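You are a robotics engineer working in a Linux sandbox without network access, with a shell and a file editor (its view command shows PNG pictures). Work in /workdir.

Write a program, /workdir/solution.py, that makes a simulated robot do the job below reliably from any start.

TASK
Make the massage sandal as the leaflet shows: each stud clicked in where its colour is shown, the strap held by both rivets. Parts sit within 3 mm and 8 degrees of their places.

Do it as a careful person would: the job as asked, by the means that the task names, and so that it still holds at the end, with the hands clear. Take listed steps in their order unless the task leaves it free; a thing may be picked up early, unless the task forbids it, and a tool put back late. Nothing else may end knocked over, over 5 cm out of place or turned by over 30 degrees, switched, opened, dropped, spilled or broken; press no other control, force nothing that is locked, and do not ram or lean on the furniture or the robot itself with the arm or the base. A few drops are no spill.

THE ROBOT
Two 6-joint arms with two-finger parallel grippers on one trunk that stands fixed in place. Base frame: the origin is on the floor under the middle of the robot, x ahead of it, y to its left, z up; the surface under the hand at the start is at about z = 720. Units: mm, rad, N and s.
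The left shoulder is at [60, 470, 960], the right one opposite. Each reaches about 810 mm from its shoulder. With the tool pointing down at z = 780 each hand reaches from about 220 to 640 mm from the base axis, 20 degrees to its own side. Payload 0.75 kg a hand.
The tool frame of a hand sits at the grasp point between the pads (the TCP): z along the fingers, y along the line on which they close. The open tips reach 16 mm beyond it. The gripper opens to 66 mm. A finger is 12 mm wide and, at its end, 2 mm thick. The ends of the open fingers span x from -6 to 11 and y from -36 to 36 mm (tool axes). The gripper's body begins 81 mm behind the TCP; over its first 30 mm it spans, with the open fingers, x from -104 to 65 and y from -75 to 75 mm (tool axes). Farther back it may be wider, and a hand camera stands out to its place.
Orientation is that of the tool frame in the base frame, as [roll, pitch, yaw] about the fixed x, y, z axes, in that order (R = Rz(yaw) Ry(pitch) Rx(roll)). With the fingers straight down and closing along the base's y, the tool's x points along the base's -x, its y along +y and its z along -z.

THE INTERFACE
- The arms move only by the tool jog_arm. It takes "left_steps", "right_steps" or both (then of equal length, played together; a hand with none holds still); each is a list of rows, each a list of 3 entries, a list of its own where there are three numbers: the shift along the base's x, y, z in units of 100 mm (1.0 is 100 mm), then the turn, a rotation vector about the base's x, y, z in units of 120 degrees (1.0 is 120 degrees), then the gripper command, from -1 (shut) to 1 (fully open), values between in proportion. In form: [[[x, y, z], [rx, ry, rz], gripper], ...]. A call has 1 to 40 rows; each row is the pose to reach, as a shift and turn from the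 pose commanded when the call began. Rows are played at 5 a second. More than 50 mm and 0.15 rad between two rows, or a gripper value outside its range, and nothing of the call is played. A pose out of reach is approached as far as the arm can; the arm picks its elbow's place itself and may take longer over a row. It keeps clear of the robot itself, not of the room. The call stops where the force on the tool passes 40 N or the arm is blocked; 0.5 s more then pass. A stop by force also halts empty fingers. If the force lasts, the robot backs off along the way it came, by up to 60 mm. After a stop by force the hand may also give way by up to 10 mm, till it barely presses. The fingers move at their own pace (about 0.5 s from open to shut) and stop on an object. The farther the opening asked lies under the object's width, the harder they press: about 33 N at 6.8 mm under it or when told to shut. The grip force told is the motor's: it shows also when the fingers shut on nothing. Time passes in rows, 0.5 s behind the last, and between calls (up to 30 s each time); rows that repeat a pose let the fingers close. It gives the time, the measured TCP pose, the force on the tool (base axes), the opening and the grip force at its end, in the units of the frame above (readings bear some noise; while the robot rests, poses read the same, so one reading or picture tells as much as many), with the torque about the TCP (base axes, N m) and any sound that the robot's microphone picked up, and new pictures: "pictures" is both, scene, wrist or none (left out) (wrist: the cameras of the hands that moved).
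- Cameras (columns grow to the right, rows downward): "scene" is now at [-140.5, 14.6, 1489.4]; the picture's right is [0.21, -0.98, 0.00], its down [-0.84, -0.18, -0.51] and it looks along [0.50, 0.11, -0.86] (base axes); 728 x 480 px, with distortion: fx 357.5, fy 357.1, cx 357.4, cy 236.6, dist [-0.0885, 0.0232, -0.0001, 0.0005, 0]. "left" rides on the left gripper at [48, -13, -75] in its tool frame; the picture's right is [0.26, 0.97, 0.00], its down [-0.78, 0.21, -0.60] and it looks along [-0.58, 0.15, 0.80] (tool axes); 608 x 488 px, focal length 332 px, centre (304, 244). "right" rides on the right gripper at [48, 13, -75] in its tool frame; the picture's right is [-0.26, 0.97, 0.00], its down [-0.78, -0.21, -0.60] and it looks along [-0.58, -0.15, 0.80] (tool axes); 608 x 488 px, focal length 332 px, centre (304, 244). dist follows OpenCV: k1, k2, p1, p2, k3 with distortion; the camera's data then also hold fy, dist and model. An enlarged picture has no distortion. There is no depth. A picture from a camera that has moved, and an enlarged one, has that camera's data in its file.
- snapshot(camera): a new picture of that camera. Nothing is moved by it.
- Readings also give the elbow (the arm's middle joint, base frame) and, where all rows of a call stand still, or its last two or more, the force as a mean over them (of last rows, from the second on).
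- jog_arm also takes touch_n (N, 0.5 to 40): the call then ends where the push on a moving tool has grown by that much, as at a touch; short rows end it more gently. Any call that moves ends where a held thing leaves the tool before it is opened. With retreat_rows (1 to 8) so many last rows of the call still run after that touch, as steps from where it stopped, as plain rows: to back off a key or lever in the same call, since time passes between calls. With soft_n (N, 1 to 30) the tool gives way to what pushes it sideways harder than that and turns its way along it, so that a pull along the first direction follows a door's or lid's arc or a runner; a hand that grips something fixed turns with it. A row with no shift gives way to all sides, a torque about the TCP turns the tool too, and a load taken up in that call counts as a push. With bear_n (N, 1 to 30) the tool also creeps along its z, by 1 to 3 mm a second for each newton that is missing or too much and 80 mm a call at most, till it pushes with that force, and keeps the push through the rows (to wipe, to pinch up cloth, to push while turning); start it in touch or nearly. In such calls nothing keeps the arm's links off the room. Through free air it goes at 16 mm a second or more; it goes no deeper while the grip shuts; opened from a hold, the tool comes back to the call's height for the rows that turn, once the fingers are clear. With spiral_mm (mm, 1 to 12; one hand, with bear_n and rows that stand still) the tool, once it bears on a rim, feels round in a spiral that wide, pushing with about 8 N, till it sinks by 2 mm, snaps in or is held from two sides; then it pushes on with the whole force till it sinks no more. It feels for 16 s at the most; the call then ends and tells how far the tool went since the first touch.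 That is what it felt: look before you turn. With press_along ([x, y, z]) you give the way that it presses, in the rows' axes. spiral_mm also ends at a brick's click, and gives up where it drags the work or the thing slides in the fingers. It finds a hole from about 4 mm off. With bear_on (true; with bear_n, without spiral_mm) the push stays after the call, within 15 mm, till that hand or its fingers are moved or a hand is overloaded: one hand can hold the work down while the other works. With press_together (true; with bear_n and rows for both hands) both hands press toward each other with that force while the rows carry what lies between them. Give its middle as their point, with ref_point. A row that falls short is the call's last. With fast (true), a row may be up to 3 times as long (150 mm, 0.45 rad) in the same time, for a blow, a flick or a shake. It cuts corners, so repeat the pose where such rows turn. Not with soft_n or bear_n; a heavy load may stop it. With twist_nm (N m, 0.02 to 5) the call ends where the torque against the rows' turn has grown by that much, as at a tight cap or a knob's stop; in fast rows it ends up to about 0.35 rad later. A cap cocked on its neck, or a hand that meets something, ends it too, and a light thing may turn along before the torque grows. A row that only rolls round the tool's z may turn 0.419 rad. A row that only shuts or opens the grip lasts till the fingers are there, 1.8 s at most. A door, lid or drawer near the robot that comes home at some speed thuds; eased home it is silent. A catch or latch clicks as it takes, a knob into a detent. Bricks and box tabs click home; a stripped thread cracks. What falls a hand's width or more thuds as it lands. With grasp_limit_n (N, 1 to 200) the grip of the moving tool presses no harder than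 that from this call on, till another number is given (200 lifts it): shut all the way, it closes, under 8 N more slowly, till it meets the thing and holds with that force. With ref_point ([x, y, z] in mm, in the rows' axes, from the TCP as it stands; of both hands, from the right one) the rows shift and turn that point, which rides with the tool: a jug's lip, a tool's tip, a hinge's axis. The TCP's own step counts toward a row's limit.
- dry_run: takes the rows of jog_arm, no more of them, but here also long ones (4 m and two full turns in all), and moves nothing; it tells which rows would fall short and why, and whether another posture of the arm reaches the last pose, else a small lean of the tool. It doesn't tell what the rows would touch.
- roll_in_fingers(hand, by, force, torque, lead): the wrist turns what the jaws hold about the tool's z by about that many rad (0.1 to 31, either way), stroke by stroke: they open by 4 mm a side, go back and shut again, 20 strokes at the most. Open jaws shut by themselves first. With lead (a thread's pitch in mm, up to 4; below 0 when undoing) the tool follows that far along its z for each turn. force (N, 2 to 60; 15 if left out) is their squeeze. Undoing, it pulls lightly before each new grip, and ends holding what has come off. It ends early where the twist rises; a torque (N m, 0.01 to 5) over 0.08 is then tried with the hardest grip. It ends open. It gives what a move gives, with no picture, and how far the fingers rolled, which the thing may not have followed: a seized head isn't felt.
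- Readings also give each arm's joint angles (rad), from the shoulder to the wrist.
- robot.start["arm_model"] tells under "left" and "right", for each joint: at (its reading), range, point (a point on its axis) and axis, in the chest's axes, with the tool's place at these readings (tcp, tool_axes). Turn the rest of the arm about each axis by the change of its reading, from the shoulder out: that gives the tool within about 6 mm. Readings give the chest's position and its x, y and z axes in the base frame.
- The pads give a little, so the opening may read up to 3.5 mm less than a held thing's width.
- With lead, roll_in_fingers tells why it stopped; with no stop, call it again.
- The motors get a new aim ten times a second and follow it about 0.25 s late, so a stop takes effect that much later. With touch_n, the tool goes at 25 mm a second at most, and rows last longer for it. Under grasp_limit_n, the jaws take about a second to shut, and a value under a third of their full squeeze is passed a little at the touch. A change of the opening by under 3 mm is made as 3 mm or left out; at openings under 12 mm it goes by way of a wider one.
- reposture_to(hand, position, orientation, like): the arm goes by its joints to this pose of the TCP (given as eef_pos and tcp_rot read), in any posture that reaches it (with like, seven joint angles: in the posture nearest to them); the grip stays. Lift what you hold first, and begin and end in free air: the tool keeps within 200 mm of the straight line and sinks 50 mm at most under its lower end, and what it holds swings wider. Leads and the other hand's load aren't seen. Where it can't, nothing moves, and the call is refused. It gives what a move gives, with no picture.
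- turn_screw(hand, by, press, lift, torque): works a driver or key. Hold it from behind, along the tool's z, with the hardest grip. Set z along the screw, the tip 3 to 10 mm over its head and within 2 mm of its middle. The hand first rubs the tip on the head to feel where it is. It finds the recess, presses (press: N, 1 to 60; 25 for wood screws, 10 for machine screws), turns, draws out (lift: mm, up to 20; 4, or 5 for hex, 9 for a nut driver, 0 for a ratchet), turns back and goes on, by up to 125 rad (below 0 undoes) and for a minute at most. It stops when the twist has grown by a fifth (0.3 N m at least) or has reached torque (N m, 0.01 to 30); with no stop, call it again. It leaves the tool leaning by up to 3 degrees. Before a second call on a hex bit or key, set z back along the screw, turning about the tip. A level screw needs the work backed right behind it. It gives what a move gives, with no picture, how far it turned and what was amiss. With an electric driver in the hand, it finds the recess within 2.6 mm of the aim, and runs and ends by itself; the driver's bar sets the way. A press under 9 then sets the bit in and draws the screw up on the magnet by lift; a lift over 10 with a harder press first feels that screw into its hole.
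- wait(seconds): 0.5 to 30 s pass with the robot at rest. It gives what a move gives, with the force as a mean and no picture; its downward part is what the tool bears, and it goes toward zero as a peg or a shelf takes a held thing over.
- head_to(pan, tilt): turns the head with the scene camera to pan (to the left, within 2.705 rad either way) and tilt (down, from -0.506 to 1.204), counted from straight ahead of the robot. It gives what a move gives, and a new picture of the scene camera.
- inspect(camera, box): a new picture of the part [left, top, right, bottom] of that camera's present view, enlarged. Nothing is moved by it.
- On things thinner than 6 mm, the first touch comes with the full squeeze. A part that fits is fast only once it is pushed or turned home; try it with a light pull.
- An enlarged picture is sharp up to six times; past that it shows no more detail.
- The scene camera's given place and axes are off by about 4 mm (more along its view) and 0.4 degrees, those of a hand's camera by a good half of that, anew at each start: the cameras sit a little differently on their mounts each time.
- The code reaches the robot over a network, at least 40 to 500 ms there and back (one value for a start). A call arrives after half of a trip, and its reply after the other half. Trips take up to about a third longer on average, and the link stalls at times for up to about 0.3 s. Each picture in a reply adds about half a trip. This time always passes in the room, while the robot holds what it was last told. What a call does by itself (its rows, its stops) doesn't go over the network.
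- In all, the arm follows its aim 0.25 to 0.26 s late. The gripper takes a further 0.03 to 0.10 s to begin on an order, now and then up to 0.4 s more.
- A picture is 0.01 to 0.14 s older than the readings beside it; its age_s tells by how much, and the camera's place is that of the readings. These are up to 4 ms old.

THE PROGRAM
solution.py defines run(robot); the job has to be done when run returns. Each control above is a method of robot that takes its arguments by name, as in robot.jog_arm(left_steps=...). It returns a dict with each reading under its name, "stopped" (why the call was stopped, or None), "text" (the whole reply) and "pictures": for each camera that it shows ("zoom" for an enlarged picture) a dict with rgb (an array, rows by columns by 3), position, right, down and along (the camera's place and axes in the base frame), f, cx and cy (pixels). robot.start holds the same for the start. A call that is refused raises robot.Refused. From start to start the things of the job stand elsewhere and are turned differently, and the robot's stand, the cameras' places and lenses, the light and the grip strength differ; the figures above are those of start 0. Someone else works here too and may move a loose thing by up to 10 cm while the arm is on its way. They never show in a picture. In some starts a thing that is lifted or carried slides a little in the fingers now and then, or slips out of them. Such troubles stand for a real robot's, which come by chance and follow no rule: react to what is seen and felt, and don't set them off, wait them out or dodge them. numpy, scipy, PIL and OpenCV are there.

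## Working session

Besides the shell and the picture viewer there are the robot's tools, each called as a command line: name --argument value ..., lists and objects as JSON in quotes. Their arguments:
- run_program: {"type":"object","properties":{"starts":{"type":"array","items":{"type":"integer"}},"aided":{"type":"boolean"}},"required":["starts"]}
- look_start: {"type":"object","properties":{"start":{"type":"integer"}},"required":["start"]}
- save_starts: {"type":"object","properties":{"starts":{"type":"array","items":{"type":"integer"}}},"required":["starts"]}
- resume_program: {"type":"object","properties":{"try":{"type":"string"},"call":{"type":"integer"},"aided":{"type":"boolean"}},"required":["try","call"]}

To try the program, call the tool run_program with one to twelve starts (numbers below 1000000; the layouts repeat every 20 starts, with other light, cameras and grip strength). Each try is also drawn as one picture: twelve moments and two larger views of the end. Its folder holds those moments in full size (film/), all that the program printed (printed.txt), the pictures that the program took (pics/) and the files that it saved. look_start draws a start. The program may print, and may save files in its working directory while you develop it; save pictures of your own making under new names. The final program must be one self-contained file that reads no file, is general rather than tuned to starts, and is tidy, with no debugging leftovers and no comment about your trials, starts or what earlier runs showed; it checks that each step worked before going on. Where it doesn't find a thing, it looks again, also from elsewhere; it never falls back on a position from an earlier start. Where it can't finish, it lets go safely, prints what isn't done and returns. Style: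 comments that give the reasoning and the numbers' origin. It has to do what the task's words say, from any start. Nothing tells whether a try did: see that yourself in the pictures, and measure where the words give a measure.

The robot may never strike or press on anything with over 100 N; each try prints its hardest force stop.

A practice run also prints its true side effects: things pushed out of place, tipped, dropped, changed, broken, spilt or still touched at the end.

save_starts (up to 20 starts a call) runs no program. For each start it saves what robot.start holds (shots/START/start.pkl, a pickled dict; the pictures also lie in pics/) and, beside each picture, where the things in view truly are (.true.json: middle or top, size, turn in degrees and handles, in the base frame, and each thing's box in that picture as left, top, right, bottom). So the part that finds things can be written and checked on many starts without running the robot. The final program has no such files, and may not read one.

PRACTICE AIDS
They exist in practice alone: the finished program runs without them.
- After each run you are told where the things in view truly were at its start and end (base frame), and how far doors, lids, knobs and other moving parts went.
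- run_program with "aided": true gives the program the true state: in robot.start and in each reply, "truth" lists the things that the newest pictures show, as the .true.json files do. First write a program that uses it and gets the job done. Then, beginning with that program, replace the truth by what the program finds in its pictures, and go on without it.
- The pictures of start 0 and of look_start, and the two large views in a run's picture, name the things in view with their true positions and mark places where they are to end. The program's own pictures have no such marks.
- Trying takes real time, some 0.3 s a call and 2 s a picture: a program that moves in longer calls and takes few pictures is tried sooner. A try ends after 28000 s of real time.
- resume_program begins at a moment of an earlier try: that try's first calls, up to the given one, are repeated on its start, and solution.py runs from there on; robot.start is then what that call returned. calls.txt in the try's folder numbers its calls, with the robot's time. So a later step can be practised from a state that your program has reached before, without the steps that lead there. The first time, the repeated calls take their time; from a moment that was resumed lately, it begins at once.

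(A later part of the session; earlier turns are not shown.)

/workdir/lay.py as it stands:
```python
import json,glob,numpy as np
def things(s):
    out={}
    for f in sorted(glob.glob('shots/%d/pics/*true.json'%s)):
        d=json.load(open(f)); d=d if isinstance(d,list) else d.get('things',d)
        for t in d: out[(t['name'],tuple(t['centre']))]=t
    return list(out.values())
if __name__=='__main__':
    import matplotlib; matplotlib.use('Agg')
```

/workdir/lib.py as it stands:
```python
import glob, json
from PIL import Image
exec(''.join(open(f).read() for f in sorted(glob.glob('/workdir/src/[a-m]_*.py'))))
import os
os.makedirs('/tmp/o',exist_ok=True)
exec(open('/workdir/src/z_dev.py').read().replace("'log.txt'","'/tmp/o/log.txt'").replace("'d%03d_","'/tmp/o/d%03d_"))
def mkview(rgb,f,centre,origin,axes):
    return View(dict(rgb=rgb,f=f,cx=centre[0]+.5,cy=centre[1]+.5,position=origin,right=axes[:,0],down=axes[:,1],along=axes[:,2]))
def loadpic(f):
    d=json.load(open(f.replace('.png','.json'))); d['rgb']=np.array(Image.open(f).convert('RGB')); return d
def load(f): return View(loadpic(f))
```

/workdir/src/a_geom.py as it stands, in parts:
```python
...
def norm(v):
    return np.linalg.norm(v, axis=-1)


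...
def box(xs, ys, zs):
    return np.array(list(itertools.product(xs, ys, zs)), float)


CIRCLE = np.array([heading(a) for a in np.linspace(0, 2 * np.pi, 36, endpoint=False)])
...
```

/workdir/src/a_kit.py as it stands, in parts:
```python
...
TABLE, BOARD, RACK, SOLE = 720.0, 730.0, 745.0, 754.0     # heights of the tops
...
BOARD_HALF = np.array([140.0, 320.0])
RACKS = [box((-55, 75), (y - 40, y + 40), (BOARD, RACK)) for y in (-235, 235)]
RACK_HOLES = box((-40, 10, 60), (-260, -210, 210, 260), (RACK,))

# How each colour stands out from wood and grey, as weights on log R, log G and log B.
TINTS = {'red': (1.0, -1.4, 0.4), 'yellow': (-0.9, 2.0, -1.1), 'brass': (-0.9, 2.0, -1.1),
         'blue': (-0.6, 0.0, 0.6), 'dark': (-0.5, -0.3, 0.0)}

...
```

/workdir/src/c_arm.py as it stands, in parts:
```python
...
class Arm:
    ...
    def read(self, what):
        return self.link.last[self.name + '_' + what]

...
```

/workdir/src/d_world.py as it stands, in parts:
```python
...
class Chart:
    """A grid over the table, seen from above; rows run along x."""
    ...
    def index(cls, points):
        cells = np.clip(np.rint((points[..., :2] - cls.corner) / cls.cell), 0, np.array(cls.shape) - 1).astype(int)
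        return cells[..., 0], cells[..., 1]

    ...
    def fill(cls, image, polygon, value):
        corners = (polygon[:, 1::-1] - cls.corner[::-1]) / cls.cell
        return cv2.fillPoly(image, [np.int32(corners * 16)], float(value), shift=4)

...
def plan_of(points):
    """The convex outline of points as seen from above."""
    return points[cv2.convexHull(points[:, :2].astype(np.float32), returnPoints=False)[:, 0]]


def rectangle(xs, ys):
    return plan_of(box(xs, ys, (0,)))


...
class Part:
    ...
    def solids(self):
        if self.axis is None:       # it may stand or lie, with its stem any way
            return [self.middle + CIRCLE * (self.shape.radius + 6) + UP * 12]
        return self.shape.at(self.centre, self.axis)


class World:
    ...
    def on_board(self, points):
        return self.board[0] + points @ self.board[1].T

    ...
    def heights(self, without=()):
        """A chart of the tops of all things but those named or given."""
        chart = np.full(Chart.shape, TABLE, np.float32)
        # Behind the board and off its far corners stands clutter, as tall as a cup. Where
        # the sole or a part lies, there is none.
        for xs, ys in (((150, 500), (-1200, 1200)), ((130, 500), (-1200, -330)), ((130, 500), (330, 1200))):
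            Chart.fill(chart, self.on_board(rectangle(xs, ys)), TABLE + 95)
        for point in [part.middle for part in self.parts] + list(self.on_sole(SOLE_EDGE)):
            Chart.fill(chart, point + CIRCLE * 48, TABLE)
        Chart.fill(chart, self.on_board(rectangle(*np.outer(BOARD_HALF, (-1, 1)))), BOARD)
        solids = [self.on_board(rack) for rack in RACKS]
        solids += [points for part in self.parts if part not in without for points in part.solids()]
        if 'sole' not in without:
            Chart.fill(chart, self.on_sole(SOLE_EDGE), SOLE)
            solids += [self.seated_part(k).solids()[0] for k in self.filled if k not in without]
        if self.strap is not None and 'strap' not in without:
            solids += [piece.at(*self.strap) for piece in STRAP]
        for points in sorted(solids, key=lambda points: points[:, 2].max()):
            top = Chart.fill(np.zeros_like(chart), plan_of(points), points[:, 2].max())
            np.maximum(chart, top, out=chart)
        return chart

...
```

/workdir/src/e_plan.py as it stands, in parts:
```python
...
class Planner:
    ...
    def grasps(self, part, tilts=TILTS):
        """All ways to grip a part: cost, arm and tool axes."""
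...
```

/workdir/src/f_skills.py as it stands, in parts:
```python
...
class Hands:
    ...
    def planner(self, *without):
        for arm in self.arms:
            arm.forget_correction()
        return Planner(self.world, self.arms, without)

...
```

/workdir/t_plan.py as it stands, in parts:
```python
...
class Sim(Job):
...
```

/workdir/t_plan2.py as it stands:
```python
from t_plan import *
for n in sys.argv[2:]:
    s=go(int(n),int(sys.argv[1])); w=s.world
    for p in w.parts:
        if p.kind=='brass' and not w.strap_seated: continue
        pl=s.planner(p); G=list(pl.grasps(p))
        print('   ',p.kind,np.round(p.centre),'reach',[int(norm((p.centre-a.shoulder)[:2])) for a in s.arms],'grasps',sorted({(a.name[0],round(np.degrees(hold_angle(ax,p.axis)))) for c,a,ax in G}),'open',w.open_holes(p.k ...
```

```bash
cd /workdir && python3 - <<'E'
s=open('src/d_world.py').read()
old=s[s.index("        # Behind the board and off its far corners"):s.index("        Chart.fill(chart, self.on_board(rectangle(*np.outer(BOARD_HALF, (-1, 1)))), BOARD)")]
new='''        for xs, ys, height in CLUTTER:
            Chart.fill(chart, self.on_board(rectangle(xs, ys)), TABLE + height)
        for part in self.parts:     # where a part lies, there is no clutter
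            Chart.fill(chart, part.middle + CIRCLE * 30, TABLE)
'''
s=s.replace(old,new); open('src/d_world.py','w').write(s)
s=open('src/a_kit.py').read()
s=s.replace("RACK_HOLES = box((-40, 10, 60), (-260, -210, 210, 260), (RACK,))\n","""RACK_HOLES = box((-40, 10, 60), (-260, -210, 210, 260), (RACK,))
# The back of the bench is full of other things: their x and y ranges and their height.
CLUTTER = [((125, 500), (-1200, -450), 25), ((155, 500), (-1200, -325), 100),
           ((200, 500), (355, 1200), 100), ((290, 500), (-1200, 1200), 100)]
""")
open('src/a_kit.py','w').write(s)
E
export OMP_NUM_THREADS=1; (python3 t_plan2.py 0 0 1 2 3 4 5 6 7 8 9 > /tmp/p0.txt 2>&1 &  python3 t_plan2.py 0 10 11 12 13 14 15 16 17 18 19 > /tmp/p1.txt 2>&1; wait); cat /tmp/p0.txt /tmp/p1.txt | cut -c1-520
```

```text
0 12 Lre+20>3(0) Lstrap>aside TOW(420,151,-36|3) Lye+50>8(0) Lbl+20>9(0) Lbl+20>5(0) Lre-140>lay Lre+50>7(0) Lye-150>lay Lye+50>6(0) Lbl+40>2(0) Rye+40>4(3) Rre+50>lay Lre+50>0(0) FAIL no part that is still needed can be taken [('yellow', [578.0, -146.0, 738.0], [-0.7, 0.7, -0.0]), ('brass', [363.0, -123.0, 736.0], [-0.9, 0.4, -0.0]), ('brass', [382.0, -173.0, 736.0], [-1.0, 0.0, -0.0])] 26s
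    yellow [ 578. -146.  738.] reach [804, 611] grasps [] open [1] set [[3.9, 2.5, 1.9, 1.9, 2.4], [inf, inf, inf, inf, inf]] places 179
1 12 Rbl+20>9(0) Rstrap>aside TOW(359,-18,-134|0) Rye+50>1(0) Lbl-90>lay Lbl+50>2(0) Lre+20>0(0) Rre+80>lay Rre+50>3(0) Lye-110>lay Lye+50>4(0) Rye+90>lay Rye+50>6(0) Lbl+20>5(0) Lye+20>8(0) Lre+30>7(1) Rstrap>sole Rbr-110>lay Lbr+50>11(0) Rbr-100>lay Lbr+50>10(3) OK 27s
2 12 Lye+20>1(0) Lstrap>aside TOW(354,47,-49|1) Rye-40>8(0) Lye+50>6(0) Rbl+20>9(0) Lbl-90>lay Lbl+50>5(0) Lre+20>7(0) Lbl+90>lay Lbl+50>2(0) Lre+20>3(0) Rre+30>0(1) Rye+150>lay Rye+50>4(0) Lstrap>sole Rbr+20>11(2) FAIL no part that is still needed can be taken [('brass', [335.0, -215.0, 736.0], [-0.7, -0.7, -0.0])] 20s
    brass [ 335. -215.  736.] reach [738, 375] grasps [] open [10] set [[7.0, inf, inf, 5.1, 4.4], [inf, inf, inf, inf, inf]] places 99
3 12 Rbl+20>5(0) Rstrap>aside TOW(341,-98,-57|1) Rre+20>7(0) Rye+20>8(0) Rye+80>lay Rye+50>6(0) Rre+20>3(0) Rye+30>4(0) Lbl-90>lay Lbl+50>2(0) Lre-90>lay Lre+50>0(0) Rye-90>lay Rye-40>1(0) FAIL no part that is still needed can be taken [('blue', [297.0, -30.0, 736.0], [0.3, -0.9, -0.0]), ('brass', [309.0, -444.0, 736.0], [0.9, 0.5, -0.0]), ('brass', [316.0, -478.0, 736.0], [-0.8, 0.6, -0.0])] 28s
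    blue [297. -30. 736.] reach [553, 499] grasps [] open [9] set [[inf, inf, inf, inf, inf], [2.8, 1.4, 0.8, 0.8, 1.4]] places 403
4 12 Rre+30>7(1) TOW(392,-75,-5|1) Rbl+20>9(0) Lbl+50>2(0) Lye+70>lay Rye+50>8(0) Lye-90>lay Lye+50>1(0) Lbl+70>lay Rbl+50>5(0) Rye+110>lay Rye+50>6(0) Lre+20>3(0) Lre+20>0(0) Lstrap>aside FAIL no part that is still needed can be taken [('yellow', [448.0, -245.0, 738.0], [1.0, -0.1, -0.0]), ('brass', [370.0, -160.0, 745.0], [-0.0, -0.0, -1.0]), ('brass', [396.0, -264.0, 736.0], [-0.2, 1.0, -0.0])] 18s
    yellow [ 448. -245.  738.] reach [813, 448] grasps [] open [4] set [[6.2, inf, 3.8, 4.2, 5.4], [4.4, 3.0, 2.4, 2.4, 2.9]] places 561
5 12 Rbl+20>2(0) Rstrap>aside TOW(393,-73,-66|1) Lye+50>1(0) Rre-80>lay Rre+50>7(0) Rye+90>lay Rye+50>8(0) Lre+20>3(0) Lre+20>0(0) Lbl-90>lay Rbl+50>9(0) Lbl+90>lay Lbl+50>5(1) Lye+70>lay Lye+50>4(1) FAIL no part that is still needed can be taken [('yellow', [507.0, -398.0, 736.0], [-0.3, -0.8, -0.6]), ('brass', [355.0, -323.0, 736.0], [1.0, 0.3, -0.0]), ('brass', [361.0, -391.0, 736.0], [0.9, 0.3, -0.0])] 24s
    yellow [ 507. -398.  736.] reach [976, 452] grasps [] open [6] set [[6.7, inf, 4.9, 4.8, 4.9], [3.8, 2.4, 1.8, 1.8, 2.3]] places 226
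6 12 Rye+30>4(1) Rstrap>aside TOW(404,-47,-51|1) Rye+50>8(0) Rbl+20>9(0) Rre+20>7(0) Lbl-90>lay Lbl+50>2(0) Lye-100>lay Lye+50>1(0) Lre+20>3(0) Lre+20>0(0) Lbl+30>5(0) Lye+110>lay Lye+50>6(1) Rstrap>sole Rbr+50>11(1) Rbr+40>10(4) OK 17s
7 12 Rre+20>7(0) Rstrap>aside TOW(378,-85,-221|1) Rbl+20>2(0) Rye+20>1(0) Rre+60>lay Rre+50>0(0) Lye+50>8(0) Rye+90>lay Rye+50>4(0) Lbl+90>lay Lbl+50>9(0) Lbl+30>5(1) Lye-110>lay Lye+50>6(0) Lre+40>3(2) Rstrap>sole Rbr+50>10(0) Rbr-110>lay Rbr+50>11(0) OK 24s
8 12 Rbl+20>9(0) Lstrap>aside TOW(399,-132,-131|2) Rye+90>lay Rye+50>1(0) Lbl+70>lay Rbl+50>2(0) Lye+70>lay Rye+50>4(0) Lbl+70>lay Rbl+50>5(0) Rye+90>lay Rye+50>6(0) Rre-140>lay Rre+50>3(0) Lre+30>0(2) Lre+50>lay Rre+50>7(0) FAIL no part that is still needed can be taken [('yellow', [548.0, 153.0, 738.0], [-0.9, -0.5, -0.0]), ('brass', [420.0, -260.0, 745.0], [-0.0, -0.0, -1.0]), ('brass', [365.0, -354.0, 736.0], [0.6, 0.8, -0.0])] 32s
    yellow [548. 153. 738.] reach [581, 791] grasps [] open [8] set [[9.3, inf, inf, 7.6, 8.0], [4.1, 2.7, 2.1, 2.1, 2.6]] places 290
9 12 Rre+20>3(0) TOW(446,-157,-174|4) Rbl+20>2(0) Lbl+110>lay Rbl+50>5(0) Lye-100>lay Rye+50>1(0) Rye+130>lay Rye+50>4(0) Lye-130>lay Rye+50>6(0) Rre+50>0(1) Lstrap>aside TOW(408,-57,-98|1) Lre+40>7(4) FAIL no part that is still needed can be taken [('yellow', [556.0, -353.0, 738.0], [0.9, -0.4, -0.0]), ('blue', [482.0, 191.0, 736.0], [-0.6, 0.8, -0.0]), ('brass', [377.0, -318.0, 736.0], [-0.9, 0.4, -0.0]), ('brass', [363.0, -377.0, 736.0], [-0.9, 0.4, -0.0])] 30s
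    yellow [ 556. -353.  738.] reach [960, 510] grasps [] open [8] set [[8.0, inf, 6.6, 5.6, 6.0], [4.0, 2.6, 2.0, 2.0, 2.5]] places 222
    blue [482. 191. 736.] reach [506, 784] grasps [] open [9] set [[inf, inf, inf, inf, 8.5], [3.7, 2.3, 1.7, 1.7, 2.2]] places 161
10 12 Lbl+20>9(0) Lstrap>aside TOW(360,99,129|1) Lye+50>4(0) Lbl+50>2(0) Lye-90>lay Lye+50>8(0) Rye+50>1(0) Lre+20>0(0) Lre+20>3(0) Rbl+30>5(1) Rre+30>7(1) FAIL no part that is still needed can be taken [('yellow', [531.0, -237.0, 738.0], [-0.8, -0.6, -0.0]), ('brass', [352.0, -133.0, 736.0], [-1.0, 0.2, -0.0]), ('brass', [384.0, -278.0, 726.0], [1.0, 0.0, -0.0])] 8s
    yellow [ 531. -237.  738.] reach [849, 525] grasps [] open [6] set [[4.0, 2.6, 2.0, 2.0, 2.5], [6.9, inf, 4.5, 4.9, 5.3]] places 338
11 11 Rye+20>4(0) TOW(389,-59,-5|2) Lye+50>6(1) Rre+140>lay Rre+50>7(0) Rbl+20>9(0) Lre+50>3(0) Lbl+90>lay Lbl+50>5(1) Rye+70>lay Rye+50>8(0) Lbl+20>2(0) Lre+20>0(0) Lye-60>lay Lye+50>1(0) Rstrap>sole Rbr+30>11(0) FAIL no part that is still needed can be taken [] 47s
12 12 Lre+20>0(0) TOW(367,80,-32|2) Lre+100>lay Lre+50>7(0) Lye-100>lay Lye+50>6(0) Lbl+20>9(0) Rye+30>8(0) Rye+90>lay Rye+50>4(1) Rbl+30>5(1) Rre+30>3(1) Lstrap>aside FAIL no part that is still needed can be taken [('yellow', [381.0, 295.0, 738.0], [1.0, -0.0, -0.0]), ('blue', [364.0, 156.0, 736.0], [0.6, -0.8, -0.0]), ('brass', [366.0, -208.0, 745.0], [-0.0, -0.0, -1.0]), ('brass', [349.0, -315.0, 736.0], [0.8, 0.5, -0.0])] 11s
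    yellow [381. 295. 738.] reach [366, 829] grasps [] open [1] set [[4.2, 2.8, 2.2, 2.2, 2.7], [7.7, inf, 5.0, 5.8, inf]] places 347
    blue [364. 156. 736.] reach [436, 695] grasps [] open [2] set [[4.6, 3.2, 2.6, 2.6, 3.1], [6.2, inf, 4.4, 4.1, 4.7]] places 349
13 12 Rbl+20>2(0) Rstrap>aside TOW(391,-107,-15|1) Rye+50>8(0) Rbl+90>lay Rbl+50>9(0) Rye-90>lay Rye+50>6(0) Rre+20>7(0) Rre+20>3(0) Lbl+100>lay Rbl+50>5(0) Lye+50>1(0) Rye+130>lay Rye+50>4(0) Lre+20>0(0) Rstrap>sole Rbr+50>11(0) FAIL no part that is still needed can be taken [('brass', [395.0, -381.0, 736.0], [-0.5, 0.9, -0.0])] 29s
    brass [ 395. -381.  736.] reach [914, 346] grasps [] open [10] set [[5.7, inf, 3.3, 3.7, 4.3], [4.0, inf, 2.0, 2.0, 2.5]] places 495
14 12 Lye+20>1(0) TOW(389,106,-18|1) Lbl+50>9(0) Lbl+50>5(0) Lre+20>7(0) Lye-110>lay Lye+50>6(0) Lre+20>3(0) Rye+30>8(2) Rbl+30>2(1) Rre+30>0(1) Lstrap>aside FAIL no part that is still needed can be taken [('yellow', [489.0, -294.0, 738.0], [0.9, -0.4, -0.0]), ('brass', [370.0, -210.0, 745.0], [-0.0, -0.0, -1.0]), ('brass', [296.0, -280.0, 736.0], [0.5, -0.9, -0.0])] 7s
    yellow [ 489. -294.  738.] reach [876, 464] grasps [] open [4] set [[4.3, 2.9, 2.3, 2.3, 2.9], [6.0, inf, 4.0, 4.0, 4.8]] places 444
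15 12 Rbl+30>5(0) TOW(362,53,-46|1) Rye+50>8(0) Lre+20>7(0) Lye-80>lay Lye+50>6(0) Lye+70>lay Lye+50>1(0) Lre-124>lay Lre+50>3(0) Lbl+80>lay Lbl+50>2(0) Rre+40>0(1) Rstrap>aside FAIL no part that is still needed can be taken [('blue', [326.0, 93.0, 736.0], [0.9, -0.5, -0.0]), ('yellow', [384.0, -339.0, 738.0], [-0.9, 0.5, -0.0]), ('brass', [340.0, -296.0, 736.0], [-1.0, -0.1, -0.0]), ('brass', [290.0, -369.0, 736.0], [0.9, 0.5, -0.0])] 17s
    blue [326.  93. 736.] reach [461, 623] grasps [] open [9] set [[4.1, inf, 2.3, 2.1, 4.0], [3.7, 5.6, 1.5, 1.7, 2.1]] places 358
    yellow [ 384. -339.  738.] reach [871, 349] grasps [] open [4] set [[4.5, 3.1, 2.5, 2.5, 3.0], [5.4, inf, 3.4, 3.4, 3.9]] places 438
16 12 Rbl+30>5(0) TOW(386,-111,-27|1) Rye+90>lay Rye+50>8(0) Rre+20>7(0) Lye+50>4(1) Rye+20>6(0) Lre+30>3(0) Lbl+70>lay Lbl+50>2(1) Lre+140>lay Lre+50>0(0) Lbl-90>lay Rbl+50>9(0) Lstrap>aside FAIL no part that is still needed can be taken [('yellow', [508.0, 163.0, 738.0], [0.8, -0.7, -0.0]), ('brass', [309.0, -285.0, 736.0], [-1.0, 0.1, -0.0]), ('brass', [339.0, -312.0, 736.0], [-0.5, 0.9, -0.0])] 18s
    yellow [508. 163. 738.] reach [543, 775] grasps [] open [1] set [[5.4, 7.1, 3.4, 3.4, 3.9], [4.7, 3.3, 2.7, 2.7, 5.2]] places 330
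17 12 Lye+20>1(0) Rstrap>aside TOW(361,99,-45|1) Lye+80>lay Lye+50>6(0) Lre+20>7(0) Lbl+20>9(0) Lre+20>3(0) Lbl+20>5(0) Rye+90>lay Rye+50>8(0) Rbl+30>2(1) Rre+40>0(2) FAIL no part that is still needed can be taken [('yellow', [422.0, -287.0, 741.0], [-0.4, -0.8, 0.4]), ('brass', [345.0, -184.0, 736.0], [1.0, 0.3, -0.0]), ('brass', [356.0, -308.0, 736.0], [-0.8, 0.6, -0.0])] 12s
    yellow [ 422. -287.  741.] reach [839, 405] grasps [] open [4] set [[4.2, 2.8, 2.2, 2.2, 2.7], [6.3, inf, 4.2, 4.3, 4.8]] places 416
18 11 Lre+20>0(0) TOW(356,137,-50|1) Lye+50>6(0) Lbl+20>9(0) Lre-140>lay Lre+50>7(0) Rye+30>8(1) Rbl+40>5(2) Rre+40>3(4) Rye-70>lay Rye-40>4(2) Lstrap>aside FAIL no part that is still needed can be taken [('blue', [310.0, 198.0, 736.0], [-1.0, 0.1, -0.0]), ('brass', [392.0, -151.0, 736.0], [0.9, 0.5, -0.0]), ('brass', [329.0, -202.0, 736.0], [-0.5, 0.9, -0.0])] 11s
    blue [310. 198. 736.] reach [369, 713] grasps [] open [2] set [[4.0, 2.8, 2.0, 2.0, 2.6], [8.8, inf, inf, 6.9, 7.7]] places 300
19 12 Lre+20>0(0) Rstrap>aside TOW(362,11,-48|1) Lye+50>6(0) Rye-70>lay Rye+50>8(0) Rbl+20>9(0) Rre+20>7(0) Lbl+50>5(0) Rye-40>4(0) Lre+20>3(0) Lye-100>lay Lye+50>1(0) FAIL no part that is still needed can be taken [('blue', [419.0, 289.0, 736.0], [-0.8, 0.7, -0.0]), ('brass', [336.0, -243.0, 736.0], [-0.8, 0.7, -0.0]), ('brass', [365.0, -262.0, 745.0], [-0.0, -0.0, -1.0])] 16s
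    blue [419. 289. 736.] reach [402, 839] grasps [] open [2] set [[4.7, 3.3, 2.7, 2.7, 3.3], [5.5, 6.0, 3.5, 3.5, 4.1]] places 224
```

```bash
cd /workdir && cat > t_plan4.py <<'E'
# draws the surroundings of parts that have no grasp (start layout, without other loose parts' removal order)
from t_plan import *
tiles=[]
for n in range(20):
    s=Sim(n,0); w=s.world
    for p in list(w.parts):
        others=[q for q in w.parts if q is not p]
        pl=s.planner(*w.parts,'strap')
        if not any(True for g in pl.grasps(p)):
            H=w.heights(['strap']); i,j=Chart.index(p.centre); i,j=int(i),int(j)
            t=np.pad(H,40,mode='edge')[i+5:i+75,j+5:j+75]; t=np.clip((t-715)*5,0,255).astype(np.uint8)
            t=cv2.cvtColor(cv2.resize(t,None,fx=3,fy=3,interpolation=cv2.INTER_NEAREST),cv2.COLOR_GRAY2BGR)
            for pts in p.solids():
                q=(plan_of(pts)[:,1::-1]-Chart.points[i,j][::-1])*1.5+106
                cv2.polylines(t,[np.int32(q)],True,(0,255,255),1)
            t=np.ascontiguousarray(t[::-1,::-1])
            cv2.putText(t,'%d %s z%.1f r%d'%(n,p.kind,p.axis[2],min(norm((p.centre-a.shoulder)[:2]) for a in s.arms)),(2,12),0,.45,(0,255,0),1)
            tiles.append(cv2.copyMakeBorder(t,1,1,1,1,0,value=(255,0,0)))
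while len(tiles)%7: tiles.append(tiles[0]*0)
cv2.imwrite('v/a.png',np.vstack([np.hstack(tiles[k:k+7]) for k in range(0,len(tiles),7)]))
E
python3 t_plan4.py
```

```text
(no output)
```

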